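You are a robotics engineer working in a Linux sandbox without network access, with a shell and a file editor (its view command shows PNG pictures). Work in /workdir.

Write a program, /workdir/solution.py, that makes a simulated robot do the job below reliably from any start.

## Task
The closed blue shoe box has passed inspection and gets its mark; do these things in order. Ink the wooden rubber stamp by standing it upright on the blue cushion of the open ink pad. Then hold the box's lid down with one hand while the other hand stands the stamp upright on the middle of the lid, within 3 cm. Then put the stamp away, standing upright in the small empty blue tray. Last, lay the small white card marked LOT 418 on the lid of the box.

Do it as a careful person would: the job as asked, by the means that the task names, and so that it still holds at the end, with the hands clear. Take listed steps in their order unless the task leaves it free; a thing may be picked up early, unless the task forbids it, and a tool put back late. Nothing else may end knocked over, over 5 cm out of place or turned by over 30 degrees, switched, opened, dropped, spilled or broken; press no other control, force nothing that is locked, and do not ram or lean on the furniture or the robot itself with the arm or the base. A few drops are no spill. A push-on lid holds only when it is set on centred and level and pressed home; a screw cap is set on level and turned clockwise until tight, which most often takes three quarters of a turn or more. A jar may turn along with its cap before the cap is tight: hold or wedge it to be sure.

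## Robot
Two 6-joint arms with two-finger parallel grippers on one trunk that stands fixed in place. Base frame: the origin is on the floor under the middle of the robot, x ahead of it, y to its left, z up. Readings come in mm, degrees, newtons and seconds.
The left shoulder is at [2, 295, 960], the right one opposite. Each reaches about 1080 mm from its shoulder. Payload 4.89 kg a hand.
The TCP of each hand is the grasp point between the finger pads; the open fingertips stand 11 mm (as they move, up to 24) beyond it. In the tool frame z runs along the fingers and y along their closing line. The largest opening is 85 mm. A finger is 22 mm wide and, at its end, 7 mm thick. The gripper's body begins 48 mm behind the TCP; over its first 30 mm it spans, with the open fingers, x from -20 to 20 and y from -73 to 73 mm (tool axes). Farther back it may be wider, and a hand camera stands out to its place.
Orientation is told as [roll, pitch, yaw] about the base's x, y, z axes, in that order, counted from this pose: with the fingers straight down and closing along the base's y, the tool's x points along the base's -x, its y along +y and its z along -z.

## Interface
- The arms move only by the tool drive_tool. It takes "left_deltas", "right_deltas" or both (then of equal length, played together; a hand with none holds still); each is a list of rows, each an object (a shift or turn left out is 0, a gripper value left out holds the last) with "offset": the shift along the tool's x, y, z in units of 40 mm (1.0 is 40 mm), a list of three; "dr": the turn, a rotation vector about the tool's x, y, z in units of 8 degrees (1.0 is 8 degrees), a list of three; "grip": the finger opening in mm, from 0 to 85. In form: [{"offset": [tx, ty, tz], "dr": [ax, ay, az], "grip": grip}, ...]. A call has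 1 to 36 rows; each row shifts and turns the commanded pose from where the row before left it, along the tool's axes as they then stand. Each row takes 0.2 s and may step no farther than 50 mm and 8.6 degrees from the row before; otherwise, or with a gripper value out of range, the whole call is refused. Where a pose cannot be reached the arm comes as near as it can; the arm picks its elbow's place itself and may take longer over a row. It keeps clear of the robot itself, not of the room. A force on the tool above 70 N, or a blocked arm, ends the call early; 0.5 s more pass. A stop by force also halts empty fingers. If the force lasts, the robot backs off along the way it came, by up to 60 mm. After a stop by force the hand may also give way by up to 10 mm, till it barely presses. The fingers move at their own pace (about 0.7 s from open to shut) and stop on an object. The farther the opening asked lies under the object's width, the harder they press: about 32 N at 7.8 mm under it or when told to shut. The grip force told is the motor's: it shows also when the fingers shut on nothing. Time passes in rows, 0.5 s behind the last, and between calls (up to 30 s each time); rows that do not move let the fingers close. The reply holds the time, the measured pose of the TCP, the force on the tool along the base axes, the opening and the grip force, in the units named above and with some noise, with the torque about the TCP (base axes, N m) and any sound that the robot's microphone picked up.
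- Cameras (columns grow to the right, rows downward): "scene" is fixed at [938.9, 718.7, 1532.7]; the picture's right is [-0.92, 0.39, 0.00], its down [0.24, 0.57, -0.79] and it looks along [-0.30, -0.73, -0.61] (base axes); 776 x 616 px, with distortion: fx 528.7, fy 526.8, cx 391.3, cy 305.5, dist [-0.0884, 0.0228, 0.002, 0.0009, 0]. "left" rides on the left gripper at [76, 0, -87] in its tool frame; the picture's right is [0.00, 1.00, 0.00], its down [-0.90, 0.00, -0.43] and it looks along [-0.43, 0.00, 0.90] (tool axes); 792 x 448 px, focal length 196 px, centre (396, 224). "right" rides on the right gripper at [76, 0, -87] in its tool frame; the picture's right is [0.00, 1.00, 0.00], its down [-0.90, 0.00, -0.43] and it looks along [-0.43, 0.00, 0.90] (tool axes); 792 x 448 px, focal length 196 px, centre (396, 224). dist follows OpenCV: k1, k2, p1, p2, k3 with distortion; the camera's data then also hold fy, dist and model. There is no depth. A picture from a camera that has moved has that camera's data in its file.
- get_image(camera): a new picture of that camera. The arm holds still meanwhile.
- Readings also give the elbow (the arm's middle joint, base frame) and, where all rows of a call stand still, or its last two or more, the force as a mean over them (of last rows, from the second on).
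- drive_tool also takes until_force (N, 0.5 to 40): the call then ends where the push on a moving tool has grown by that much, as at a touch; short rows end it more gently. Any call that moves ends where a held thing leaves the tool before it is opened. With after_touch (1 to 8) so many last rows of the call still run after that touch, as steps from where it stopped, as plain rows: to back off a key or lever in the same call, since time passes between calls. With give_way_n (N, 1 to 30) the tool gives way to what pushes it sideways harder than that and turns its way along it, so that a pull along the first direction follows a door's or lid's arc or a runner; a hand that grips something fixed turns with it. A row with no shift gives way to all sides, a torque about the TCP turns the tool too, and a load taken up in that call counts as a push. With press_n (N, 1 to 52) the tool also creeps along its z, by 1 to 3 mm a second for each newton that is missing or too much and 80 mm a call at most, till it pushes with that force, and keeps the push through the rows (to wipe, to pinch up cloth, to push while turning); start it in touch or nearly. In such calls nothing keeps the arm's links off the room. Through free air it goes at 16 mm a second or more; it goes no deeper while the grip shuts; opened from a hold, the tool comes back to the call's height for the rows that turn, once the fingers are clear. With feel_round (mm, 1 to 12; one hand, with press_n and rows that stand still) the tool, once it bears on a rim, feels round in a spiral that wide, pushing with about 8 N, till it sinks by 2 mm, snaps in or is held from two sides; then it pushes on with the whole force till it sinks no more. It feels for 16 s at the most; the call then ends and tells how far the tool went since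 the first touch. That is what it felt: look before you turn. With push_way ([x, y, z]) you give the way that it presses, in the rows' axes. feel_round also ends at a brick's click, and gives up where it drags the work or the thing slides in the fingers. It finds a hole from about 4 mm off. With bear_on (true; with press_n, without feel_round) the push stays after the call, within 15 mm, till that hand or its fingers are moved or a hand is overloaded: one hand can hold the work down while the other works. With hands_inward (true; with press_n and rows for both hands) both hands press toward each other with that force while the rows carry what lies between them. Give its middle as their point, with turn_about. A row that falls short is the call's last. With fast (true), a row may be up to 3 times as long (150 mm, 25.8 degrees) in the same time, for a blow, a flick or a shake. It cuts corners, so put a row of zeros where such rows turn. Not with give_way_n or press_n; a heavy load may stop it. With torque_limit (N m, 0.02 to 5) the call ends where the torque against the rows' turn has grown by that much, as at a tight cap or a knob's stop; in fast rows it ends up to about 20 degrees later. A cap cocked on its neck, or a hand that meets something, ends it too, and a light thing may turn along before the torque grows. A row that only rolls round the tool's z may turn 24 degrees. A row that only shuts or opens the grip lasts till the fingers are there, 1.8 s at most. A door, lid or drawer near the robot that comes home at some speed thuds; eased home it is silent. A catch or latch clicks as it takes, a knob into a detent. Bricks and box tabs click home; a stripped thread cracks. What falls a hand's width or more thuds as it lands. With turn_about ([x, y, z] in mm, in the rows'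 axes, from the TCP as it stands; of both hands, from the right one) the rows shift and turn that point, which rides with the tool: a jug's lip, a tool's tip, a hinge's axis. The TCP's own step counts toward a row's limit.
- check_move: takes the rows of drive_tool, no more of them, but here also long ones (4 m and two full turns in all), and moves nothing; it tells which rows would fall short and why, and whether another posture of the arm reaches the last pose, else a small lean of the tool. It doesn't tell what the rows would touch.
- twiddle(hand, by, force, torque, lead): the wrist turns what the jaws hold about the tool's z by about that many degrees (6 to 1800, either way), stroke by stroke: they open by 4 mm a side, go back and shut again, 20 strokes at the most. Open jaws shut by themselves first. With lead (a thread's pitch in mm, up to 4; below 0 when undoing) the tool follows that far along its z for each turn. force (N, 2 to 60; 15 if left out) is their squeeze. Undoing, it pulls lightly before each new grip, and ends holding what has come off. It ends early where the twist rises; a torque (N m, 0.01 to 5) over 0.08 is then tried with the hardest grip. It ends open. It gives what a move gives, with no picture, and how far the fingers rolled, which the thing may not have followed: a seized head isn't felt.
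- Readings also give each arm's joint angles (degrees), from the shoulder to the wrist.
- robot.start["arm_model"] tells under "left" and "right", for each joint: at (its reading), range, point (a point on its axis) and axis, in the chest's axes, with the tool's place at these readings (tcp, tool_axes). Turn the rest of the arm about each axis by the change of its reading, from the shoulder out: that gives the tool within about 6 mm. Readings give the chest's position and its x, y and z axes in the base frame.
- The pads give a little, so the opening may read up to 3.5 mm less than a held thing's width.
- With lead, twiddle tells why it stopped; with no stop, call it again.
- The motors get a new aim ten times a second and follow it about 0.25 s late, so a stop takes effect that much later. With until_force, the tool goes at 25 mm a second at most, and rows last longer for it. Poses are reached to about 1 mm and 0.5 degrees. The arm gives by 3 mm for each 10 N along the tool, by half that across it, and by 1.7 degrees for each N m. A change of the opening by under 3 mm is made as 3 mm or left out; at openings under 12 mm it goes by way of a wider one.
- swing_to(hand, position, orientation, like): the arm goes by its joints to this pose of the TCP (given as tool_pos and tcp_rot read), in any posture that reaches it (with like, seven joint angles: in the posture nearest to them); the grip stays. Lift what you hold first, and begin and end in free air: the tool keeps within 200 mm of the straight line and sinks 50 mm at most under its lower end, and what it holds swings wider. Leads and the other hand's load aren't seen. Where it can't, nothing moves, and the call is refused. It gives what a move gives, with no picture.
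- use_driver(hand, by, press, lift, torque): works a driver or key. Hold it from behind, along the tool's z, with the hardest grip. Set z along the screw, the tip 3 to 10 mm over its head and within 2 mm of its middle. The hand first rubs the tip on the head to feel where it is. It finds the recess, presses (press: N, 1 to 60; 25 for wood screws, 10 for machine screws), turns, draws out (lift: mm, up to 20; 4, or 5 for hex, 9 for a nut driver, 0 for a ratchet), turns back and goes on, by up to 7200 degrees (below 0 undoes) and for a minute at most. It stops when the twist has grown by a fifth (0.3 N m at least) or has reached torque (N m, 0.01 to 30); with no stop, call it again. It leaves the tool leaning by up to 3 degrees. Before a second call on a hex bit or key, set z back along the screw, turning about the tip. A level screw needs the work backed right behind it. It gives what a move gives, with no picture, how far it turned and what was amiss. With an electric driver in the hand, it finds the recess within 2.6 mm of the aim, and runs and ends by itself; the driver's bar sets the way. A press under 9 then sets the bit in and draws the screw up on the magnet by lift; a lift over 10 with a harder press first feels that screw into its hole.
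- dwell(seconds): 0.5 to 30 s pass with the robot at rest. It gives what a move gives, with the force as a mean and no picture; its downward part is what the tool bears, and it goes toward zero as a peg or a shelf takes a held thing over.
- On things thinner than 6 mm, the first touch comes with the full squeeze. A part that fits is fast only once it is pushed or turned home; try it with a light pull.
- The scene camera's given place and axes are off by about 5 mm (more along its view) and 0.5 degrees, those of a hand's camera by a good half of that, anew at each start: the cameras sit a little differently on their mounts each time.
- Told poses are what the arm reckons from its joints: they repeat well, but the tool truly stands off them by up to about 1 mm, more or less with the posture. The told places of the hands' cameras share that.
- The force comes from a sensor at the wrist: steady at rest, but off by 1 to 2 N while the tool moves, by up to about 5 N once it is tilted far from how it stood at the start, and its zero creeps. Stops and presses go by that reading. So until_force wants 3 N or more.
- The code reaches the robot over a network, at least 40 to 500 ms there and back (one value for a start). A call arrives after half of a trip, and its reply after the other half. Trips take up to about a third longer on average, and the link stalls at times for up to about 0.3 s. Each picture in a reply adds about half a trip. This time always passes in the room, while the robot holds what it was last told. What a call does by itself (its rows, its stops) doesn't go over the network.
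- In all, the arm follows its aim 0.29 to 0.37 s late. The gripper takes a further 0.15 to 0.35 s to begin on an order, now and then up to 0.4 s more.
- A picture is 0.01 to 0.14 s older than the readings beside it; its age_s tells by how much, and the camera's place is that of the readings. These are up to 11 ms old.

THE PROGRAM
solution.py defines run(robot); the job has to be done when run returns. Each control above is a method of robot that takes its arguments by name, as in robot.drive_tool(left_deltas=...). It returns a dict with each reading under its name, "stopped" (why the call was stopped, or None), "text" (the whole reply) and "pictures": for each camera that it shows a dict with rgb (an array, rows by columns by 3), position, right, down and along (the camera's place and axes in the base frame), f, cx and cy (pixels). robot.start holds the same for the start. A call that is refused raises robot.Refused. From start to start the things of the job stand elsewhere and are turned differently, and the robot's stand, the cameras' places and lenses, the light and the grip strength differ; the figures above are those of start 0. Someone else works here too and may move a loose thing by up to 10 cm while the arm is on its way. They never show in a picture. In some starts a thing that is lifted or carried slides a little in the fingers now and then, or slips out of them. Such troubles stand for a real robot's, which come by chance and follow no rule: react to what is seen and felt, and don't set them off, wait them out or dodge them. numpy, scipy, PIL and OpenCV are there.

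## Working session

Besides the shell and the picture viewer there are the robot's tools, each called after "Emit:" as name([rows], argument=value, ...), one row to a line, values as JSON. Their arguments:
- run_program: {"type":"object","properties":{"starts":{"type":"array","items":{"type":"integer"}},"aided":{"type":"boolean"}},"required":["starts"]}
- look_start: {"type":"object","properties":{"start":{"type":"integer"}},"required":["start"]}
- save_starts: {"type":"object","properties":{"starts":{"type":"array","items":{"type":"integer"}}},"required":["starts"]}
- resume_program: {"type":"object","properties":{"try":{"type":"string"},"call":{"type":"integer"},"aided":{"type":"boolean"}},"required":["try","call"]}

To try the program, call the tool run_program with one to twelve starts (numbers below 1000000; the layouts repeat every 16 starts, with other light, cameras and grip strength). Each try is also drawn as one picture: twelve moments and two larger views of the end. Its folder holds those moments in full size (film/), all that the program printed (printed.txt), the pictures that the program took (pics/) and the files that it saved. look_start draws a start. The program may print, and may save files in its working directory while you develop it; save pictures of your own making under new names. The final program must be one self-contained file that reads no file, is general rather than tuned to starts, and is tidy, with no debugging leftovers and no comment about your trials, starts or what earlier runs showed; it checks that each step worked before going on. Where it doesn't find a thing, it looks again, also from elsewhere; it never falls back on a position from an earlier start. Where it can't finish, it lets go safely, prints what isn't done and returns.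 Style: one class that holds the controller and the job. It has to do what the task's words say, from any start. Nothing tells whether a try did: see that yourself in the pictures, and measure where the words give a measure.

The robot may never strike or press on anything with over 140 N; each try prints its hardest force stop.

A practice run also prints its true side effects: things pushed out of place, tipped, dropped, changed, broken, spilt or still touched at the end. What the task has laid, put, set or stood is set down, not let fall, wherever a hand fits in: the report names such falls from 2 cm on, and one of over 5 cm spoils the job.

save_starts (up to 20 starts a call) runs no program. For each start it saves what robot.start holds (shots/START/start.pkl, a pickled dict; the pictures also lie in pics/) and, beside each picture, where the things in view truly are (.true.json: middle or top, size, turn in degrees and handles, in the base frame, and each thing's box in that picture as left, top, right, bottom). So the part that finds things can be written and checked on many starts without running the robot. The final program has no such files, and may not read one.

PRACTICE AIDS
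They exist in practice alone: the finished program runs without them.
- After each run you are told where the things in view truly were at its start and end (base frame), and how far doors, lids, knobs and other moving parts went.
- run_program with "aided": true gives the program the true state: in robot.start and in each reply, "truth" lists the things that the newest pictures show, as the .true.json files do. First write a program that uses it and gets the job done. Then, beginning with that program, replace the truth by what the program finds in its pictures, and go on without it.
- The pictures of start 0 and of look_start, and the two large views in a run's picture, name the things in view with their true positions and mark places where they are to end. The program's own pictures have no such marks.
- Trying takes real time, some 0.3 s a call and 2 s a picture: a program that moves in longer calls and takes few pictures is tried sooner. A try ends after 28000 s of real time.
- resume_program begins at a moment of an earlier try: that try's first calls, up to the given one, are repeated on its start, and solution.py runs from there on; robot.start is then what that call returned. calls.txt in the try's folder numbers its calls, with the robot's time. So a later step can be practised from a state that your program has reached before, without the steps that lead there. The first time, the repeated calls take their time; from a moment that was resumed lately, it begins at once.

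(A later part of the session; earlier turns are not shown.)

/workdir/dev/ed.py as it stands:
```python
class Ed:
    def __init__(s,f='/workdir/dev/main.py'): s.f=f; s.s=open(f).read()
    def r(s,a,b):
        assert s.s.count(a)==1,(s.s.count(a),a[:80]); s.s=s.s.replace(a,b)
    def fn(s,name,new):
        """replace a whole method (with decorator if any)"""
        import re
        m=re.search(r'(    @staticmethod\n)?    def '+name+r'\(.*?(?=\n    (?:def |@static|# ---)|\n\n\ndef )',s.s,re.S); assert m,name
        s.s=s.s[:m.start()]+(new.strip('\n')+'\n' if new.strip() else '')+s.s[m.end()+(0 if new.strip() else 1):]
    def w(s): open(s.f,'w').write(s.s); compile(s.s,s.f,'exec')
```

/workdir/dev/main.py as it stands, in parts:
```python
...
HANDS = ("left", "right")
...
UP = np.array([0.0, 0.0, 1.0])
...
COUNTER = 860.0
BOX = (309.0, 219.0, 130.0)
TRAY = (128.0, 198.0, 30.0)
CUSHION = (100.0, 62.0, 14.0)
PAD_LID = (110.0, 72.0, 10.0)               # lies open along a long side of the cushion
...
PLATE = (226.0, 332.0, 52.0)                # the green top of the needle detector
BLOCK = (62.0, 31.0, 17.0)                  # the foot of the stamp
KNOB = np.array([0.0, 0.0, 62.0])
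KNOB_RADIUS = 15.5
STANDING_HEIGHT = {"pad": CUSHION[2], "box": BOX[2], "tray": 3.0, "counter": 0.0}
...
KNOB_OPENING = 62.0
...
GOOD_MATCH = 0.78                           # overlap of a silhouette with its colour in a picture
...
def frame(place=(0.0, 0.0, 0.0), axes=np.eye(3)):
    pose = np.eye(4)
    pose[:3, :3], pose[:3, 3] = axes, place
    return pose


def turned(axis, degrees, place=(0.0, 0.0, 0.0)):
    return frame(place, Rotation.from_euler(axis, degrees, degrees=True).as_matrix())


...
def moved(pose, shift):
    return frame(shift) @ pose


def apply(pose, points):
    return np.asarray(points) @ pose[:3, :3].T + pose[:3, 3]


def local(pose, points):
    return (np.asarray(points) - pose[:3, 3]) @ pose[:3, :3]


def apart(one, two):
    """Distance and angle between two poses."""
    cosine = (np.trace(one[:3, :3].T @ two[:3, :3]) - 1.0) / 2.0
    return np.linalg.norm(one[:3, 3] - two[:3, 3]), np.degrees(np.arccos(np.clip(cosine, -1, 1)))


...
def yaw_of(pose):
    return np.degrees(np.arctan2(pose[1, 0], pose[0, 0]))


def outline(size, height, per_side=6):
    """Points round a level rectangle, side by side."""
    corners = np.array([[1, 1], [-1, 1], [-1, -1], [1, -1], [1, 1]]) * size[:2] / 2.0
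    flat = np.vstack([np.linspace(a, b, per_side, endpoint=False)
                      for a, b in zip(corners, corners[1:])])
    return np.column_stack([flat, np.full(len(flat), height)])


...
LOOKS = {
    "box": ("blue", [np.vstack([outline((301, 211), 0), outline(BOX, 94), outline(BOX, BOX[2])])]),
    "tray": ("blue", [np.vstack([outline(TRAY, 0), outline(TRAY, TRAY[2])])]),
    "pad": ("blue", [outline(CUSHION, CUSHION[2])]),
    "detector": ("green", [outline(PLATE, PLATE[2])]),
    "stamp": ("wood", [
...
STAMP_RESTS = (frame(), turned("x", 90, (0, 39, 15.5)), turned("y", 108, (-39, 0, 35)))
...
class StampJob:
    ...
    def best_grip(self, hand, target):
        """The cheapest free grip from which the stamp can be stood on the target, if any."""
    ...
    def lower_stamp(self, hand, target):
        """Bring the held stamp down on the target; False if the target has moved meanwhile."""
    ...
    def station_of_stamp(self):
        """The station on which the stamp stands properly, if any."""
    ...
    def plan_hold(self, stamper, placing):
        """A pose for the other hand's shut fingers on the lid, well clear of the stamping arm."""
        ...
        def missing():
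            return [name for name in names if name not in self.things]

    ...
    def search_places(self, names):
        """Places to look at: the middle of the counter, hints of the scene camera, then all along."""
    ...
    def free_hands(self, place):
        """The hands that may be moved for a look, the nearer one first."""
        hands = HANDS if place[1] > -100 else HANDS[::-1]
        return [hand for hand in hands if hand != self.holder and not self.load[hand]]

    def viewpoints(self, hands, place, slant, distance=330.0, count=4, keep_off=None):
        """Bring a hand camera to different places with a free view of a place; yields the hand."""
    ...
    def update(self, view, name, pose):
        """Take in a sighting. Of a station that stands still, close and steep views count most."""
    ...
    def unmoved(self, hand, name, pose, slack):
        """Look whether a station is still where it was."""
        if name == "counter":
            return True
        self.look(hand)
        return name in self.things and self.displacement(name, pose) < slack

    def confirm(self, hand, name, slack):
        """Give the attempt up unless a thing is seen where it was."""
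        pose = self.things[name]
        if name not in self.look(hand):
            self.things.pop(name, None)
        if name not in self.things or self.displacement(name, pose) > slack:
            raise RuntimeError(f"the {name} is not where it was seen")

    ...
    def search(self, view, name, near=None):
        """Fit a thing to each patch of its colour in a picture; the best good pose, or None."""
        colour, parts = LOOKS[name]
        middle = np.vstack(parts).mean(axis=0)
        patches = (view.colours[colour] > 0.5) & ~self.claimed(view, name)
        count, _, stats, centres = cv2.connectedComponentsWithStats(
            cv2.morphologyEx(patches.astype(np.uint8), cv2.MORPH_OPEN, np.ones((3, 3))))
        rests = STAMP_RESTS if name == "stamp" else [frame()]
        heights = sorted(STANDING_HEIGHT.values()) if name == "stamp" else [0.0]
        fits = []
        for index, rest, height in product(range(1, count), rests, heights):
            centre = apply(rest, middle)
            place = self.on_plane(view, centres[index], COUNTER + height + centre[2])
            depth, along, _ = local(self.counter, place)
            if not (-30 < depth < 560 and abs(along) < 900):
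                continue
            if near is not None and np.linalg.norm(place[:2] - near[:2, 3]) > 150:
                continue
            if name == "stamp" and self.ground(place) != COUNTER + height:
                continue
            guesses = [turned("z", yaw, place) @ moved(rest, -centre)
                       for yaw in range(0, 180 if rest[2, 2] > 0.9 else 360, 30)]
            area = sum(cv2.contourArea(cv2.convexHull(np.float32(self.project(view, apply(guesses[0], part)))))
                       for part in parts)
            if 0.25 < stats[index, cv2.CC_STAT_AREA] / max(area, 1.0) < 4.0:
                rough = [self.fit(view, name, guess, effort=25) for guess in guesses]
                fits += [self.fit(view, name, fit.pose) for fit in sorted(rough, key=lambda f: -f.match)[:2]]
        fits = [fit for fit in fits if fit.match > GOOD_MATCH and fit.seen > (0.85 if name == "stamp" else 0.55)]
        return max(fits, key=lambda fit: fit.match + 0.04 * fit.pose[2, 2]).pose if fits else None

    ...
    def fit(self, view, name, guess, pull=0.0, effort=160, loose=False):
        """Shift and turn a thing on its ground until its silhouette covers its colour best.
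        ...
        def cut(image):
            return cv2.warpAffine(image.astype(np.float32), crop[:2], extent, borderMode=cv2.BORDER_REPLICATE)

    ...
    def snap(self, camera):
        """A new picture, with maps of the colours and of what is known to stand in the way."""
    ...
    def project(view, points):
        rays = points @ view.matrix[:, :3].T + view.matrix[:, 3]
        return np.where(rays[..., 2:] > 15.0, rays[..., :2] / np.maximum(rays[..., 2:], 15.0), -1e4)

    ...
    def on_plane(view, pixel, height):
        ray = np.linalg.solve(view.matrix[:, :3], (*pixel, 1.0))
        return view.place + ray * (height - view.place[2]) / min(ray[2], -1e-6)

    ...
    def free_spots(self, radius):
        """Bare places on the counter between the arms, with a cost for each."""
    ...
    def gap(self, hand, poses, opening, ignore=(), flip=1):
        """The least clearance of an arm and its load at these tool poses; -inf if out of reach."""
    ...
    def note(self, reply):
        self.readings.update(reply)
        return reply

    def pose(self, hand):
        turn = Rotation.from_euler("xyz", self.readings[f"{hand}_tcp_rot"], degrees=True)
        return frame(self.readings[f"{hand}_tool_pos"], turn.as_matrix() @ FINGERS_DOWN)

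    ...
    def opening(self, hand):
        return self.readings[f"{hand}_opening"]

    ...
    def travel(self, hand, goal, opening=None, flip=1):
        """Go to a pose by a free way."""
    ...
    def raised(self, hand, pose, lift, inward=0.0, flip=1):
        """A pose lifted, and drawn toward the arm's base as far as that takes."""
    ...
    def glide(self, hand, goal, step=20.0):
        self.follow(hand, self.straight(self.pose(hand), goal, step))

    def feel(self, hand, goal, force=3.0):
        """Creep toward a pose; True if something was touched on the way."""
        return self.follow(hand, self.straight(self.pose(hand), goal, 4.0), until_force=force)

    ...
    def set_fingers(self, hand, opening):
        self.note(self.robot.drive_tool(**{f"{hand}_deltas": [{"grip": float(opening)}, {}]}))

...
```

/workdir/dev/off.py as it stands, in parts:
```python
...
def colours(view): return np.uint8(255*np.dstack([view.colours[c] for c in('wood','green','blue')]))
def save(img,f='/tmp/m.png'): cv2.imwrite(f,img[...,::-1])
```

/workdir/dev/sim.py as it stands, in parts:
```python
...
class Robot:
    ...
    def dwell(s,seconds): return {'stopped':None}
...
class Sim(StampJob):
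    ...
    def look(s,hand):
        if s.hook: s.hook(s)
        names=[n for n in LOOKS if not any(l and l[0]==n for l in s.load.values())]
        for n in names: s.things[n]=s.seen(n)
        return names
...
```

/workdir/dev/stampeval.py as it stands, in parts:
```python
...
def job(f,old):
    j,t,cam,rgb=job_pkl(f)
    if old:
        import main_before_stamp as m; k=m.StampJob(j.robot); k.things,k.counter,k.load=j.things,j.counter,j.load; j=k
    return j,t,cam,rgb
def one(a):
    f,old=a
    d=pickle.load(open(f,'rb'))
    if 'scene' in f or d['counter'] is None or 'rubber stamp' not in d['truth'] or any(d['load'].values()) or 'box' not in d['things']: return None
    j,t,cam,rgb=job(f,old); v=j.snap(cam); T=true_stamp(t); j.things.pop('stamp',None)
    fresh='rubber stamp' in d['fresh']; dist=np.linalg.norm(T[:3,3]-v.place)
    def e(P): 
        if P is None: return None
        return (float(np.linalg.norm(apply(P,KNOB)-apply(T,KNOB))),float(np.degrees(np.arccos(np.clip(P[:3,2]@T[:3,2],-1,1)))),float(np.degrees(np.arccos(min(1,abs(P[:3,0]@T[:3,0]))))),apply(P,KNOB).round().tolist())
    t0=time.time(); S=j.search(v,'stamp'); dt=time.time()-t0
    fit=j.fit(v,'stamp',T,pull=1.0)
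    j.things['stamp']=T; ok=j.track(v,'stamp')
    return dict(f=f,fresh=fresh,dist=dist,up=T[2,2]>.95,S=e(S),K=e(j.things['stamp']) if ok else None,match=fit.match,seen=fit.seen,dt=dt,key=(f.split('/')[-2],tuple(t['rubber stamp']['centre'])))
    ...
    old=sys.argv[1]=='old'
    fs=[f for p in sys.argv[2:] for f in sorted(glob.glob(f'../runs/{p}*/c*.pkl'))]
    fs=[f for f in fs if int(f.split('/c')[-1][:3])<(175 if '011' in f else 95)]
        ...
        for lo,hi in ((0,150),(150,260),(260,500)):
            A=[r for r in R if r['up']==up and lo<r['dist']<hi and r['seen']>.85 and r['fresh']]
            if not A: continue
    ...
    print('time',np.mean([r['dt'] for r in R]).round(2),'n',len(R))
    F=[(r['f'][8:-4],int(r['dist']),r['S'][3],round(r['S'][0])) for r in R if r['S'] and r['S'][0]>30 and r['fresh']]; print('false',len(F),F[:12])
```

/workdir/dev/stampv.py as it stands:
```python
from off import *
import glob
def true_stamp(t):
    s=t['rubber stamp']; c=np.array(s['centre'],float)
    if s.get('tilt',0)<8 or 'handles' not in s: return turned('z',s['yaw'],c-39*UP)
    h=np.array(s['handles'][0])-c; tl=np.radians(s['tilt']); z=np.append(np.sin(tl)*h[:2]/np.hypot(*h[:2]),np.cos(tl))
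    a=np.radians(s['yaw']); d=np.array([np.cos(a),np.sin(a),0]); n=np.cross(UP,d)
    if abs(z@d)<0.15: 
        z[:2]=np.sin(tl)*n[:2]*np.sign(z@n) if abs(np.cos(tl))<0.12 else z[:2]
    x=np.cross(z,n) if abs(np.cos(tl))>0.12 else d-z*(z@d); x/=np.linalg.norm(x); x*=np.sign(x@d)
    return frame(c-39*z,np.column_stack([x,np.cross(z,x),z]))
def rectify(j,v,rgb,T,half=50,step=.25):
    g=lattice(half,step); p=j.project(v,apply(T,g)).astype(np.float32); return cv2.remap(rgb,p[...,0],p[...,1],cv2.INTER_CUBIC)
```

View /tmp/m.png

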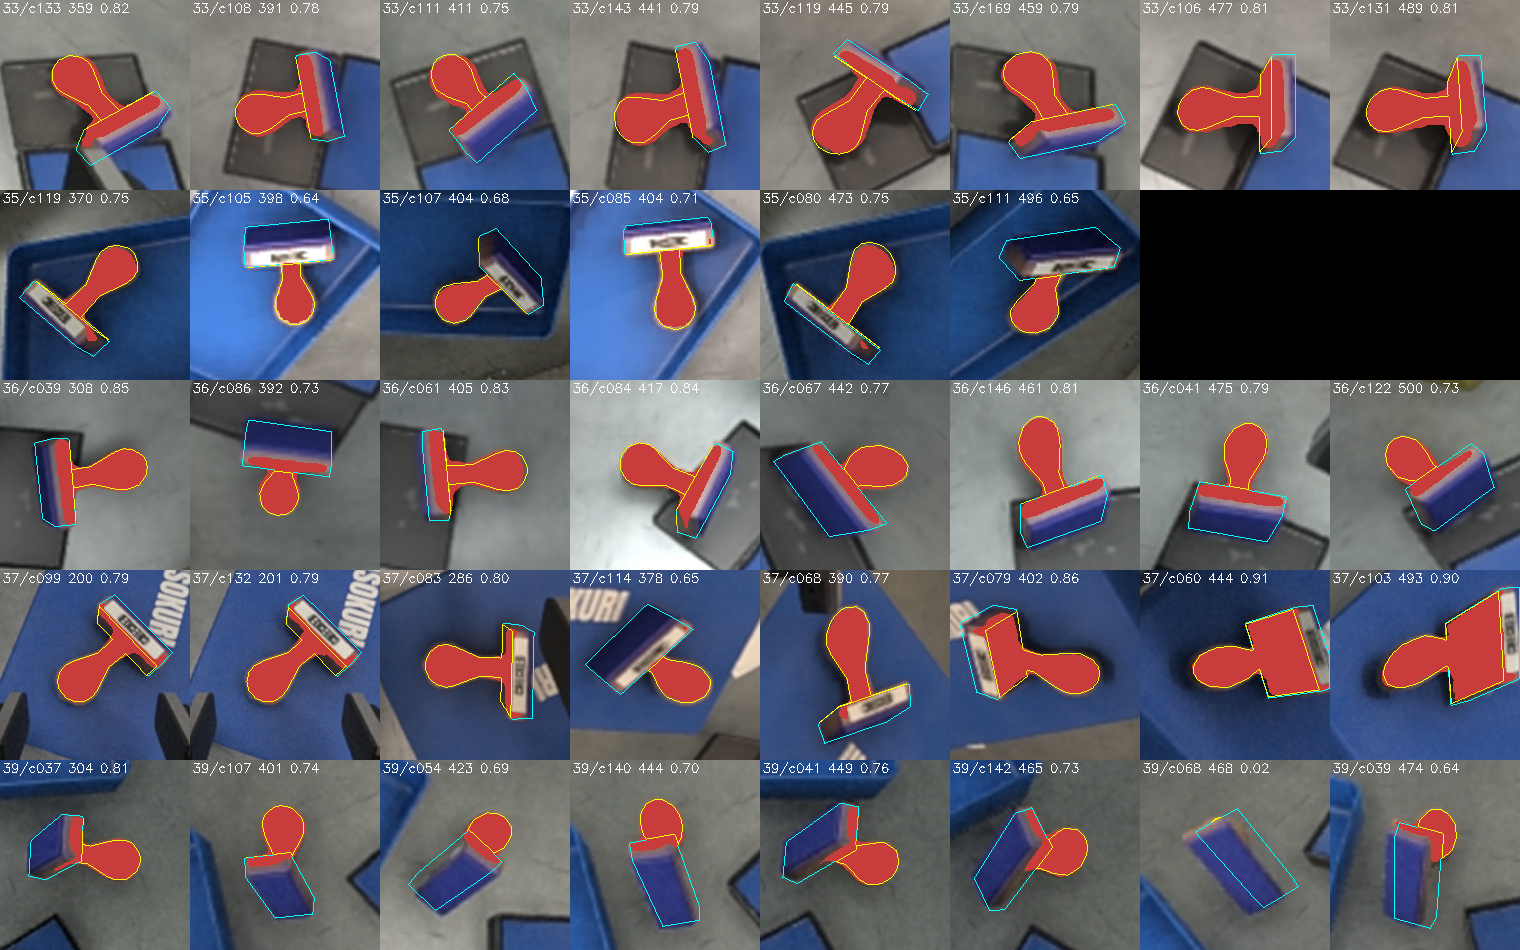

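```bash
cd /workdir/dev; cat > t9.py <<'E'
from stampv import *
from stampeval import job
import random
random.seed(1)
fs=[f for p in('010','011') for f in glob.glob(f'../runs/{p}*/c*.pkl') if 'scene' not in f]; random.shuffle(fs)
fs=glob.glob('../runs/011_start33/c03[29]_*.pkl')+glob.glob('../runs/011_start33/c043_*.pkl')+fs
ims=[]
for i,f in enumerate(fs[:260]):
    j,t,cam,rgb=job(f,False)
    if j.counter is None or 'rubber stamp' not in t: continue
    v=j.snap(cam); c=np.array(t['rubber stamp']['centre'],float)
    n,lab,st,ce=cv2.connectedComponentsWithStats(cv2.morphologyEx(np.uint8(v.colours['wood']>.5),cv2.MORPH_OPEN,np.ones((3,3))))
    for k in range(1,n):
        p=j.on_plane(v,ce[k],875); d=np.linalg.norm(p-v.place); dep=local(j.counter,p)[0]
        isst=np.linalg.norm(j.project(v,c)-ce[k])<196*60/np.linalg.norm(c-v.place)
        zz=(p@v.matrix[2,:3]+v.matrix[2,3]); area=st[k,4]*(zz/196)**2
        if d>600 or not -30<dep<560 or area<250 or (isst and i>2): continue
        z=60/(196*65/zz); crop=np.array([[z,0,60-z*ce[k][0]],[0,z,60-z*ce[k][1]]])
        im=cv2.warpAffine(rgb,crop,(120,120),flags=cv2.INTER_CUBIC); w=cv2.warpAffine(v.colours['wood'],crop,(120,120))
        cv2.drawContours(im,cv2.findContours(np.uint8(w>.5),cv2.RETR_LIST,cv2.CHAIN_APPROX_NONE)[0],-1,(255,0,0))
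        cv2.putText(im,f"{f[17:24]} {dep:.0f}",(2,10),0,.35,(255,255,255)); ims.append(im)
    if len(ims)>=60: break
ims=ims[:60]+[np.zeros((120,120,3),np.uint8)]*max(0,60-len(ims))
save(np.vstack([np.hstack(ims[i:i+12]) for i in range(0,60,12)]))
E
./py t9.py
```

```text
(no output)
```

View /tmp/m.png

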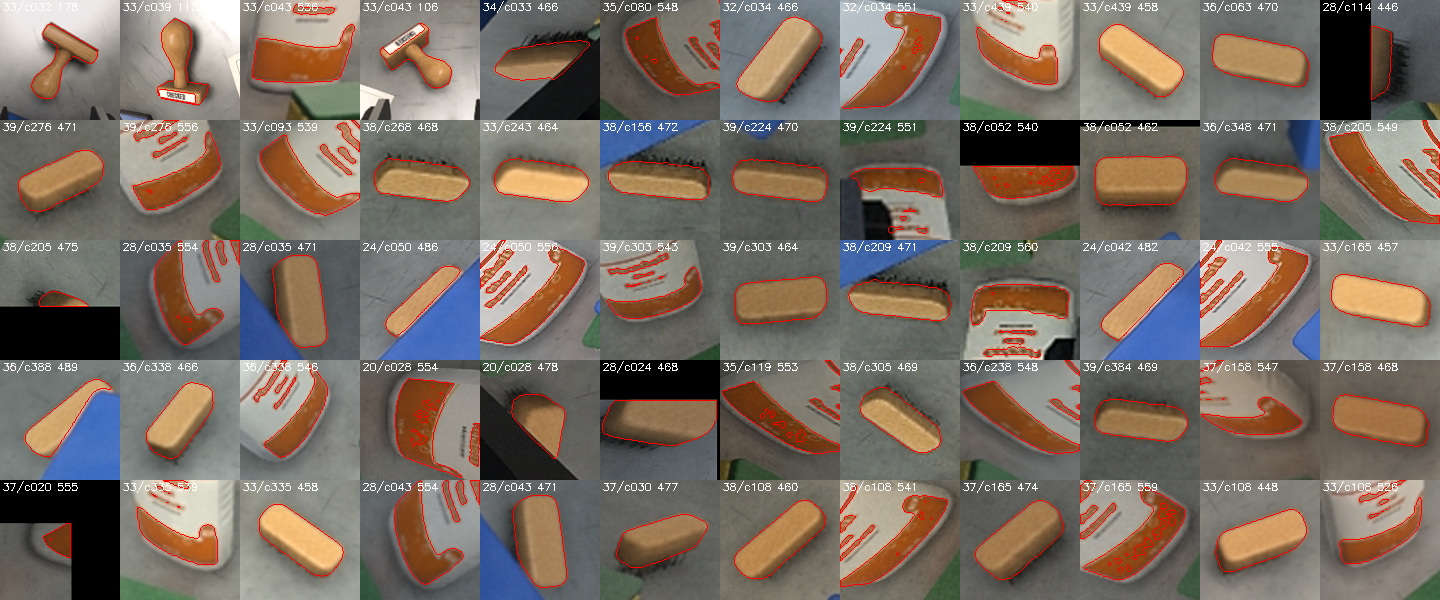

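```bash
cd /workdir/dev; cat > e3.py <<'E'
from ed import Ed
e=Ed()
e.r('SURE = 6                                    #','SURE = 12                                   #')
e.r('''            fit = self.fit(view, name, known, pull=1.0)
''','''            fit = self.fit(view, name, known, pull=1.0, loose=known[2, 2] < 0.999)
''')
e.r('''                fits += [self.fit(view, name, fit.pose) for fit in sorted(rough, key=lambda f: -f.match)[:2]]
        fits = [fit for fit in fits if fit.match > GOOD_MATCH and fit.seen > (0.85 if name == "stamp" else 0.55)]
        return max(fits, key=lambda fit: fit.match + 0.04 * fit.pose[2, 2]).pose if fits else None
''','''                fits += [self.fit(view, name, fit.pose) for fit in sorted(rough, key=lambda f: -f.match)[:2]]
        fits = sorted((fit for fit in fits if fit.seen > (0.85 if name == "stamp" else 0.55)),
                      key=lambda fit: -fit.match - 0.04 * fit.pose[2, 2])
        self.dbgfits = fits
        if name == "stamp" and fits and (fits[0].match < GOOD_MATCH or fits[0].pose[2, 2] < 0.9):
            fits = sorted((self.fit(view, name, fit.pose, loose=True) for fit in fits[:3]), key=lambda fit: -fit.match)
        self.dbgfits2 = fits
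        return fits[0].pose if fits and fits[0].match > GOOD_MATCH else None
''')
e.w()
E
./py e3.py
python3 - <<'E'
s=open('/workdir/dev/stampeval.py').read()
s=s.replace("dt=dt,","dt=dt,m1=[round(x.match,2) for x in getattr(j,'f1',[])[:1]],m2=[round(x.match,2) for x in getattr(j,'f2',[])[:1]],P=e(j.f2[0].pose) if getattr(j,'f2',0) else None,")
s=s.replace("dt=time.time()-t0","dt=time.time()-t0; j.f1,j.f2=getattr(j,'dbgfits',[]),getattr(j,'dbgfits2',[])")
s=s.replace("r['seen']>.85 and","r['seen']>(.85 if lo else .25) and").replace("round(r['S'][0])) for r in R if r['S'] and r['S'][0]>30 and r['fresh']]","round(r['S'][0]),r['m1'],r['m2']) for r in R if r['S'] and r['S'][0]>30 and r['fresh']]").replace('F[:12]','*F[:30],sep="\\n"')
open('/workdir/dev/stampeval.py','w').write(s)
E
time ./py stampeval.py new 010 011 008_start10 | sed 's/np.float64//g;s/np.float32//g'
```

```text
up1 150-260 n173 match p5/50 [0.93 0.96] | S 173 knob[ 3  5 12] axis[0 0 0] x[1 3] | K 173 knob[ 3  5 12] axis[0 0 0] x[1 3]
up1 260-500 n46 match p5/50 [0.84 0.91] | S 46 knob[  5  13 632] axis[  0   0 108] x[ 3 13] | K 46 knob[ 3 11 18] axis[0 0 0] x[2 6]
up0 0-150 n1 match p5/50 [0.95 0.95] | S 1 knob[4 4 4] axis[2 2 2] x[0 0] | K 1 knob[4 4 4] axis[1 1 1] x[2 2]
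up0 150-260 n13 match p5/50 [0.81 0.82] | S 13 knob[  7 149 359] axis[ 30  79 139] x[67 77] | K 13 knob[6 7 8] axis[13 15 18] x[ 6 10]
up0 260-500 n115 match p5/50 [0.65 0.82] | S 113 knob[  5 473 577] axis[ 19  77 145] x[68 89] | K 111 knob[  4  20 522] axis[ 6 27 72] x[ 3 79]
time 0.5 n 646
false
132
('010_start19/c084_right', 533, [810.0, 304.0, 873.0], 67, [(0.62)], [(0.85)])
('010_start20/c082_right', 810, [928.0, -288.0, 994.0], 548, [(0.71)], [(0.86)])
('010_start20/c085_right', 676, [1149.0, 363.0, 876.0], 208, [(0.89)], [(0.87)])
('010_start20/c089_right', 676, [1041.0, -107.0, 916.0], 365, [(0.75)], [(0.92)])
('010_start25/c075_right', 803, [942.0, -241.0, 975.0], 618, [(0.72)], [(0.95)])
('010_start25/c083_right', 803, [955.0, -241.0, 964.0], 620, [(0.71)], [(0.92)])
('010_start25/c087_right', 499, [1035.0, -45.0, 919.0], 464, [(0.37)], [(0.87)])
('010_start25/c089_right', 499, [1056.0, -69.0, 944.0], 495, [(0.37)], [(0.96)])
('010_start27/c071_right', 767, [1046.0, -357.0, 875.0], 641, [(0.74)], [(0.78)])
('010_start27/c079_right', 767, [1029.0, -354.0, 888.0], 633, [(0.74)], [(0.8)])
('010_start28/c091_right', 551, [686.0, 455.0, 875.0], 155, [(0.81)], [(0.82)])
('010_start29/c078_right', 803, [1108.0, -288.0, 877.0], 643, [(0.71)], [(0.79)])
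('010_start29/c092_left', 584, [933.0, 327.0, 877.0], 66, [(0.94)], [(0.95)])
('010_start29/c094_left', 302, [1089.0, -357.0, 879.0], 702, [(0.88)], [(0.94)])
('010_start30/c072_right', 864, [1073.0, -334.0, 902.0], 684, [(0.71)], [(0.85)])
('010_start30/c094_left', 352, [1087.0, -367.0, 879.0], 720, [(0.84)], [(0.91)])
('010_start31/c094_left', 290, [1097.0, -311.0, 880.0], 726, [(0.78)], [(0.85)])
('010_start32/c079_left', 426, [1196.0, -131.0, 876.0], 632, [(0.87)], [(0.86)])
('010_start32/c087_right', 525, [777.0, 440.0, 875.0], 192, [(0.84)], [(0.84)])
('010_start32/c094_right', 575, [749.0, 326.0, 878.0], 86, [(0.89)], [(0.8)])
('011_start33/c046_left', 159, [1080.0, -43.0, 898.0], 359, [(0.93)], [(0.94)])
('011_start33/c088_left', 263, [1063.0, -258.0, 905.0], 386, [(0.79)], [(0.92)])
('011_start33/c104_right', 482, [1043.0, -234.0, 968.0], 369, [(0.83)], [(0.9)])
('011_start33/c106_left', 477, [981.0, 76.0, 875.0], 49, [(0.83)], [(0.85)])
('011_start33/c113_right', 689, [1174.0, -65.0, 876.0], 256, [(0.81)], [(0.82)])
('011_start33/c115_left', 591, [1079.0, -284.0, 876.0], 413, [(0.87)], [(0.88)])
('011_start33/c123_right', 779, [1096.0, -273.0, 876.0], 406, [(0.91)], [(0.91)])
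('011_start33/c125_left', 561, [1054.0, -238.0, 900.0], 364, [(0.84)], [(0.86)])
('011_start33/c127_right', 563, [1172.0, -63.0, 876.0], 253, [(0.79)], [(0.79)])
('011_start33/c135_left', 365, [985.0, 80.0, 876.0], 43, [(0.85)], [(0.86)])
real	3m30.228s
user	6m50.244s
sys	0m2.420s
```

```bash
cd /workdir/dev; cat > e3.py <<'E'
from ed import Ed
e=Ed()
e.r('SURE = 12                                   # weight of a part of known colour, against 1\n','')
e.r('''# The sides and the face of the stamp's foot: label, rubber and ink leave their colour open.
STAMP_FOOT = np.vstack([outline((58, 28), 2, 2), outline((60, 30), BLOCK[2] - 1, 2)])
''','''# Zones of a silhouette: of any colour, of the thing's colour or that of ink, of the thing's colour.
OPEN, INKY, PLAIN = 1, 2, 3
STAMP_FOOT = np.vstack([outline((57, 27), 1, 2), outline((60, 30), BLOCK[2] - 1, 2)])
STAMP_LABEL = np.array([(x, 15.5, z) for x, z in product((-29, 29), (3, 16))])
''')
e.r(', pull=1.0, loose=known[2, 2] < 0.999)',', pull=1.0)')
e.r('''        fits = sorted((fit for fit in fits if fit.seen > (0.85 if name == "stamp" else 0.55)),
                      key=lambda fit: -fit.match - 0.04 * fit.pose[2, 2])
        self.dbgfits = fits
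        if name == "stamp" and fits and (fits[0].match < GOOD_MATCH or fits[0].pose[2, 2] < 0.9):
            fits = sorted((self.fit(view, name, fit.pose, loose=True) for fit in fits[:3]), key=lambda fit: -fit.match)
        self.dbgfits2 = fits
        return fits[0].pose if fits and fits[0].match > GOOD_MATCH else None
''','''        self.dbgfits = self.dbgfits2 = sorted([f for f in fits if f.seen > 0.85], key=lambda fit: -fit.match - 0.04 * fit.pose[2, 2])
        fits = [fit for fit in fits if fit.match > GOOD_MATCH and fit.seen > (0.85 if name == "stamp" else 0.55)]
        return max(fits, key=lambda fit: fit.match + 0.04 * fit.pose[2, 2]).pose if fits else None
''')
e.r('''pull=0.0, effort=160, loose=False):''','''pull=0.0, effort=160):''')
e.r('''leaves open; loose lets it rise
        and tip as well. The result tells the pose, how well the silhouette matches and what
        share of it is in sight.
''','''leaves open. The result tells
        the pose, how well the silhouette matches and what share of it is in sight.
''')
a=e.s.index('        found, missed = coloured'); b=e.s.index('        inside, hits, misses = cover(pose)')
e.s=e.s[:a]+'''        found, missed = coloured * visible, (1.0 - coloured) * visible
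        faults = {PLAIN: missed}
        if name == "stamp":
            faults.update({INKY: 0.5 * missed * (1.0 - cut(view.colours["blue"])), OPEN: 0.05 * missed})

        def pose_at(values):
            turn = cv2.Rodrigues(values[2] / radius * UP)[0]
            return frame(middle - turn @ middle + (values[0], values[1], 0), turn) @ guess

        def cover(pose):
            """The silhouette, and how much of it has the right colour and how much a wrong one."""
            zones = self.draw(np.zeros(extent[::-1], np.uint8), window, name, pose)
            inside = np.minimum(zones, 1)
            return inside, cv2.sumElems(found * inside)[0], sum(
                cv2.sumElems(fault * (zones == zone))[0] for zone, fault in faults.items())

        area = max(1.0, cover(guess)[0].sum())

        def cost(values):
            _, hits, misses = cover(pose_at(values))
            return (misses - hits) / area + 0.03 * pull * np.linalg.norm(values) / radius

        pose = pose_at(minimize(cost, np.zeros(3), method="Nelder-Mead", options={
            "initial_simplex": np.vstack([np.zeros(3), 0.2 * radius * np.eye(3)]),
            "maxfev": effort, "xatol": 0.2, "fatol": 1e-3}).x)
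'''+e.s[b:]
e.fn('draw','''
    @staticmethod
    def draw(mask, view, name, pose):
        """Paint the zones of a thing's silhouette, the nearer ones last."""
        layers = [(part, PLAIN) for part in LOOKS[name][1]]
        if name == "stamp":
            camera = local(pose, view.place)
            foot = [(STAMP_FOOT, INKY), (STAMP_LABEL * (1.0, np.sign(camera[1]), 1.0), OPEN)]
            layers = foot + layers if camera[2] > BLOCK[2] else layers + foot
        for part, zone in layers:
            rays = apply(pose, part) @ view.matrix[:, :3].T + view.matrix[:, 3]
            rays = rays[rays[:, 2] > 15.0]
            if len(rays) > 2:
                cv2.fillConvexPoly(mask, cv2.convexHull(np.int32(16 * rays[:, :2] / rays[:, 2:])), zone, shift=4)
        return mask
''')
e.w()
E
./py e3.py; sed -i "s/for r in R if r\['S'\] and r\['S'\]\[0\]>30 and r\['fresh'\]\]/for r in R if r['S'] and r['S'][0]>30 and r['fresh']]; F=[(*x[:4],float(x[4][0])) for x in F]/" stampeval.py; time ./py stampeval.py new 010 011 008_start10 | cut -c1-170
```

```text
up1 150-260 n173 match p5/50 [0.92 0.95] | S 173 knob[ 3  6 11] axis[0 0 0] x[1 3] | K 173 knob[ 3  5 10] axis[0 0 0] x[1 3]
up1 260-500 n46 match p5/50 [0.82 0.9 ] | S 46 knob[ 5 12 48] axis[ 0  0 90] x[ 2 10] | K 46 knob[ 3 12 48] axis[ 0  0 90] x[2 5]
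up0 0-150 n1 match p5/50 [0.94 0.94] | S 1 knob[4 4 4] axis[1 1 1] x[0 0] | K 1 knob[4 4 4] axis[1 1 1] x[1 1]
up0 150-260 n13 match p5/50 [0.81 0.82] | S 13 knob[6 7 7] axis[1 2 2] x[1 1] | K 13 knob[6 7 7] axis[1 2 2] x[1 2]
up0 260-500 n116 match p5/50 [0.64 0.82] | S 93 knob[  4  13 525] axis[ 4 30 78] x[ 1 85] | K 111 knob[  3  13 525] axis[ 1  3 78] x[1 3]
time 0.55 n 646
false
26
('010_start20/c075_right', 810, [891.0, -283.0, 1006.0], 550, 0.800000011920929)
('010_start20/c082_right', 810, [891.0, -284.0, 1006.0], 550, 0.800000011920929)
('010_start28/c091_right', 551, [687.0, 453.0, 876.0], 153, 0.800000011920929)
('010_start28/c093_right', 551, [661.0, 314.0, 879.0], 48, 0.800000011920929)
('010_start29/c094_left', 302, [1095.0, -362.0, 876.0], 709, 0.8299999833106995)
('010_start30/c094_left', 352, [1094.0, -375.0, 876.0], 729, 0.800000011920929)
('010_start32/c079_left', 426, [704.0, 264.0, 878.0], 48, 0.7699999809265137)
('011_start33/c089_right', 692, [921.0, -281.0, 1006.0], 429, 0.8600000143051147)
('011_start33/c115_left', 591, [1080.0, -286.0, 876.0], 415, 0.8199999928474426)
('011_start33/c125_left', 561, [909.0, -280.0, 1006.0], 431, 0.8399999737739563)
('011_start33/c167_left', 592, [1079.0, -287.0, 876.0], 415, 0.8100000023841858)
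('011_start34/c096_left', 316, [829.0, 331.0, 879.0], 48, 0.9100000262260437)
('011_start35/c117_left', 369, [1106.0, -373.0, 876.0], 742, 0.8500000238418579)
('011_start35/c120_left', 369, [1106.0, -372.0, 876.0], 741, 0.8500000238418579)
('011_start35/c121_left', 369, [1107.0, -372.0, 876.0], 742, 0.8500000238418579)
('011_start35/c122_left', 369, [1106.0, -372.0, 876.0], 741, 0.8500000238418579)
('011_start35/c123_left', 369, [1106.0, -371.0, 876.0], 741, 0.8600000143051147)
('011_start35/c124_left', 369, [1107.0, -372.0, 876.0], 742, 0.8500000238418579)
('011_start35/c125_left', 369, [1106.0, -371.0, 876.0], 741, 0.8500000238418579)
('011_start36/c070_left', 500, [1050.0, -365.0, 876.0], 350, 0.8100000023841858)
('011_start36/c122_left', 499, [1050.0, -366.0, 876.0], 350, 0.800000011920929)
('011_start36/c174_left', 499, [1050.0, -365.0, 876.0], 350, 0.800000011920929)
('011_start37/c162_right', 475, [1084.0, -349.0, 876.0], 358, 0.800000011920929)
('011_start38/c046_left', 398, [762.0, -176.0, 1006.0], 181, 0.8299999833106995)
('011_start39/c078_left', 470, [1043.0, -415.0, 876.0], 525, 0.7900000214576721)
('011_start39/c128_left', 468, [1043.0, -414.0, 876.0], 524, 0.7799999713897705)
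real	3m46.336s
user	7m23.795s
sys	0m3.923s
```

```bash
cd /workdir/dev; cat > e3.py <<'E'
from ed import Ed
e=Ed()
e.r('''        self.dbgfits = self.dbgfits2 = sorted([f for f in fits if f.seen > 0.85], key=lambda fit: -fit.match - 0.04 * fit.pose[2, 2])
''','')
e.r('''            if name == "stamp" and self.ground(place) != COUNTER + height:
                continue
''','''            if name == "stamp" and (self.ground(place) != COUNTER + height or (height == 0 and depth > WORK_DEPTH)):
                continue
''')
e.r('''COUNTER = 860.0
''','''COUNTER = 860.0
WORK_DEPTH = 430.0                          # of the counter; cleaning things stand behind it
''')
e.r('''KNOB_OPENING = 62.0
''','''KNOB_OPENING = 62.0
NARROW_OPENING = 46.0                       # for the knob of a stamp that has fallen over
''')
e.r('''def outline(size''','''def upright(pose):
    return pose[2, 2] > np.cos(np.radians(10))


def outline(size''')
# planning
e.fn('plan_transfer','''
    def plan_transfer(self, station):
        """Choose the hand, its grip and the station to go to next; a fallen stamp is stood up first."""
        stamp, here = self.things["stamp"], self.station_of_stamp()
        for target in (station, "pad", "counter") if upright(stamp) else ("counter",):
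            if target != station and target == here:
                continue
            plans = [self.best_grip(hand, target) for hand in HANDS]
            for plan in sorted(filter(None, plans), key=lambda plan: plan.cost):
                if target != "box" or self.plan_hold(plan.hand, plan.placing) is not None:
                    return plan.hand, plan.grip, target
        self.look_closer()
        raise RuntimeError("no grip on the stamp is in reach")
''')
e.r('''            if (self.gap(hand, reach_in, KNOB_OPENING, ("stamp", "other arm")) < 3
''','''            if (self.gap(hand, reach_in, self.knob_opening(), ("stamp", "other arm", "hollow")) < 1
''')
e.r('''    def knob_grip(self, attitude):''','''    def knob_opening(self):
        return KNOB_OPENING if upright(self.things["stamp"]) else NARROW_OPENING

    def knob_grip(self, attitude):''')
e.fn('stamp_places','''
    def stamp_places(self, target):
        """Poses that the stamp may take on a target, and their costs.

        On the counter it may also be laid, knob toward the robot, to be taken anew. lift leads to
        the pose to come down from; shared weighs the room left for the other hand.
        """
        if target == "counter":
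            spots = self.free_spots(50.0)
        else:
            slack = {"pad": (0,), "box": (0, 8, 14), "tray": (0, 15)}[target]
            spots = [(moved(self.things[target], (-off * np.cos(a), -off * np.sin(a), 0)), 2.0 * off)
                     for off in slack for a in np.radians((-40, 0, 40) if off else (0,))]
        if target == "pad":
            turns = [(turned("z", half + skew), 3.0 * abs(skew)) for skew in (0, -4, 4, -8, 8) for half in (0, 180)]
        else:
            turns = [(turned("z", yaw), 0.0) for yaw in range(0, 360, 8)]
        if target == "counter":
            lying = [turned("z", yaw) @ rest @ turned("z", half)
                     for yaw, rest, half in product(range(0, 360, 15), STAMP_RESTS[1:], (0, 180))]
            turns += [(turn, 500.0 + 100.0 * turn[0, 2]) for turn in lying]
        poses, costs = (np.array(column) for column in zip(*turns))
        return SimpleNamespace(
            poses=np.concatenate([moved(spot, STANDING_HEIGHT[target] * UP) @ poses for spot, _ in spots]),
            costs=np.concatenate([cost + costs for _, cost in spots]),
            lift=self.lift_off(COUNTER + STANDING_HEIGHT[target]),
            shared=60.0 if target == "box" else 0.0)

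    @staticmethod
    def lift_off(ground):
        """The shift that takes the stamp clear of a ground, and of the rim if that is the tray."""
        return frame((TRAY[2] + 14.0 if ground == COUNTER + STANDING_HEIGHT["tray"] else 24.0) * UP)
''')
e.fn('pick_stamp','''
    def pick_stamp(self, hand, grip):
        """Close in on the knob by sight, grip it and lift the stamp."""
        self.travel(hand, grip @ frame(-70 * UP), self.knob_opening())
        self.confirm(hand, "stamp", 25.0)
        grip = self.knob_grip(frame(axes=grip[:3, :3]))
        self.glide(hand, grip @ frame(-40 * UP))
        try:
            if upright(self.things["stamp"]):
                self.glide(hand, grip, step=12)
            elif self.feel(hand, grip) and apart(self.pose(hand), grip)[0] > 10:
                raise RuntimeError("the fingers met something on their way to the knob")
            self.confirm(hand, "stamp", 7.0)
            self.set_fingers(hand, 0)
            stamp = self.things.pop("stamp")
            if abs(self.opening(hand) - 2 * KNOB_RADIUS) > 6:
                raise RuntimeError("the fingers did not close on the knob")
        except RuntimeError:
            self.let_go(hand, NARROW_OPENING)
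            raise
        centring = local(self.pose(hand), apply(stamp, KNOB))[1]
        self.load[hand] = "stamp", frame((0, -centring, 0)) @ np.linalg.inv(self.pose(hand)) @ stamp
        lift = self.lift_off(self.ground(stamp[:3, 3]))[2, 3]
        self.glide(hand, self.raised(hand, self.pose(hand), lift), step=10)
''')
e.r('''        if not any(self.lower_stamp(hand, target) for _ in range(4)):
            raise RuntimeError(f"the {target} does not stay where it was seen")
''','''        for _ in range(4):
            tool = self.lower_stamp(hand, target)
            if tool is not None:
                break
        else:
            raise RuntimeError(f"the {target} does not stay where it was seen")
''')
e.r('''        standing = self.pose(hand) @ self.load[hand][1]
        ground = COUNTER + STANDING_HEIGHT[target]
        self.things["stamp"] = turned("z", yaw_of(standing), (*standing[:2, 3], ground))
        self.let_go(hand)
''','''        self.things["stamp"] = tool @ self.load[hand][1]
        self.let_go(hand, KNOB_OPENING)
''')
e.r('''"""Bring the held stamp down on the target; False if the target has moved meanwhile."""''','''"""Bring the held stamp down on the target; the tool's pose, or None if the target has moved."""''')
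e.r('''        if not self.unmoved(hand, target, station, 15.0):
            return False
''','''        if not self.unmoved(hand, target, station, 15.0):
            return None
''')
e.r('''            if not self.unmoved(hand, target, station, 20.0):
                return False
''','''            if not self.unmoved(hand, target, station, 20.0):
                return None
''')
e.r('''            return True
        self.glide(hand, hover, step=10)
        return False

    def let_go(self, hand):
        self.load[hand] = None
        self.set_fingers(hand, KNOB_OPENING)
''','''            return tool
        self.glide(hand, hover, step=10)
        return None

    def let_go(self, hand, opening):
        self.load[hand] = None
        self.set_fingers(hand, max(opening, self.opening(hand)))
''')
e.r('''        if stamp[2, 2] < np.cos(np.radians(10)):
            return None
''','''        if not upright(stamp):
            return None
''')
# survey
e.r('''        for camera in HANDS if missing() and self.things else ():
            self.look(camera)
            if not missing():
                return
        for place, slant in self.search_places(missing()):
            for hand in self.viewpoints(self.free_hands(place), place, slant, 430.0, 1):
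                self.look(hand)
            if not missing():
                return
        if missing():
            raise RuntimeError("not found: " + ", ".join(missing()))
''','''        if not missing():
            return
        rounds = chain([[hand] for hand in HANDS if self.things], (
            self.viewpoints(self.free_hands(place), place, slant, 430.0, 1)
            for place, slant in self.search_places(missing())))
        for hands in rounds:
            for hand in hands:
                self.look(hand)
            if "stamp" in names and "stamp" in self.things and not upright(self.things["stamp"]):
                self.look_closer()
            if not missing():
                return
        raise RuntimeError("not found: " + ", ".join(missing()))

    def look_closer(self):
        """Find the stamp afresh, from above and close by."""
        place = apply(self.things["stamp"], KNOB / 2.0)
        hand = next(self.viewpoints(self.free_hands(place), place, (0, 35), 250.0), None)
        if hand:
            del self.things["stamp"]
            self.look(hand)
''')
e.r('''        if not names:
            return
        yield apply''','''        yield apply''')
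e.fn('obstacles','''
    def obstacles(self):
        """Name, middle pose and size of the blocks that stand for what must not be hit."""
        def block(name, pose, size, offset=(0.0, 0.0)):
            return name, pose @ frame((*offset, size[2] / 2.0)), size

        def tub(pose, size):
            """A solid block, and the four walls that are left of it where its hollow may be entered."""
            return [block("hollow", pose, size)] + [
                block("rim", pose, np.where(way, 4.0, size), (np.multiply(way, size) / 2.0 - 2.0 * way)[:2])
                for way in np.vstack([np.eye(3)[:2], -np.eye(3)[:2]])]

        blocks = [block("counter", moved(self.counter, -COUNTER * UP), (700, 3000, COUNTER), (350, 0)),
                  block("back", self.counter, (200, 3000, 290), (625, 0))]
        sizes = {"box": BOX, "pad": (*PAD_LID[:2], CUSHION[2]), "stamp": (62, 34, 78)}
        blocks += [block(name, self.things[name], size) for name, size in sizes.items() if name in self.things]
        if "tray" in self.things:
            blocks += tub(self.things["tray"], TRAY)
        for side in (-1, 1) if "pad" in self.things else ():
            if side * self.things["pad"][:3, 1] @ self.pad_lid > -0.7:
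                blocks += tub(self.things["pad"] @ frame((0, side * PAD_LID[1], 0)), PAD_LID)
        if "detector" in self.things:
            plate = frame(self.things["detector"][:3, 3], self.counter[:3, :3])
            blocks.append(block("detector", plate, (PLATE[0] + 120, PLATE[1] + 30, PLATE[2] + 8), (-45, 0)))
            blocks.append(block("detector", plate, (50, PLATE[1] + 10, 112)))
        else:
            blocks.append(block("detector", self.counter, (400, 500, 112), (200, 690)))
        return blocks
''')
e.r('''            if name not in ignore:
                beyond''','''            if name not in ignore and (name != "rim" or "hollow" in ignore):
                beyond''')
e.r('''            if stopped and "left the tool" in stopped:
                self.load[hand] = None
''','''            if stopped and "left the tool" in stopped:
                self.note(self.robot.dwell(seconds=1.0))
                self.load[hand] = self.load[hand] if self.opening(hand) > 8.0 else None
''')
e.w()
E
./py e3.py; time ./py sim.py
```

```text
OK   0 90c 834r gap52 6s l:s@14 l:s@130 r:s@3 r:c@130 0 
OK   1 79c 714r gap32 6s l:s@14 l:s@130 l:s@3 r:c@130 0 
OK   2 75c 652r gap42 6s l:s@14 l:s@130 l:s@3 r:c@130 0 
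OK   3 81c 726r gap61 3s r:s@14 r:s@130 r:s@3 r:c@130 0 
OK   4 91c 821r gap28 6s l:s@14 r:s@130 l:s@3 r:c@130 1 putting the stamp away: the stamp is not where it was seen
OK   5 86c 758r gap33 7s l:s@14 l:s@130 l:s@3 r:c@130 1 putting the stamp away: the stamp is not where it was seen
OK   6 83c 759r gap51 4s l:s@14 r:s@130 l:s@3 r:c@130 0 
OK   7 100c 814r gap61 7s l:s@14 r:s@130 l:s@3 r:c@130 3 putting the stamp away: the stamp is not where it was seen
OK   8 87c 784r gap46 6s l:s@14 l:s@130 r:s@3 r:c@130 1 inking the stamp: the stamp is not where it was seen
OK   9 81c 738r gap43 4s l:s@14 r:s@130 l:s@3 r:c@130 0 
OK   10 85c 777r gap52 5s l:s@14 l:s@130 l:s@3 r:c@130 0 
OK   11 79c 672r gap32 6s l:s@14 l:s@130 l:s@3 r:c@130 0 
OK   12 82c 810r gap45 4s l:s@14 r:s@130 r:s@3 r:c@130 0 
OK   13 79c 711r gap48 4s l:s@14 l:s@130 l:s@3 r:c@130 0 
OK   14 76c 664r gap63 5s l:s@14 l:s@130 l:s@3 r:c@130 0 
OK   15 82c 757r gap34 5s l:s@14 l:s@130 l:s@3 r:c@130 0 
real	0m46.829s
user	1m27.826s
sys	0m0.205s
```

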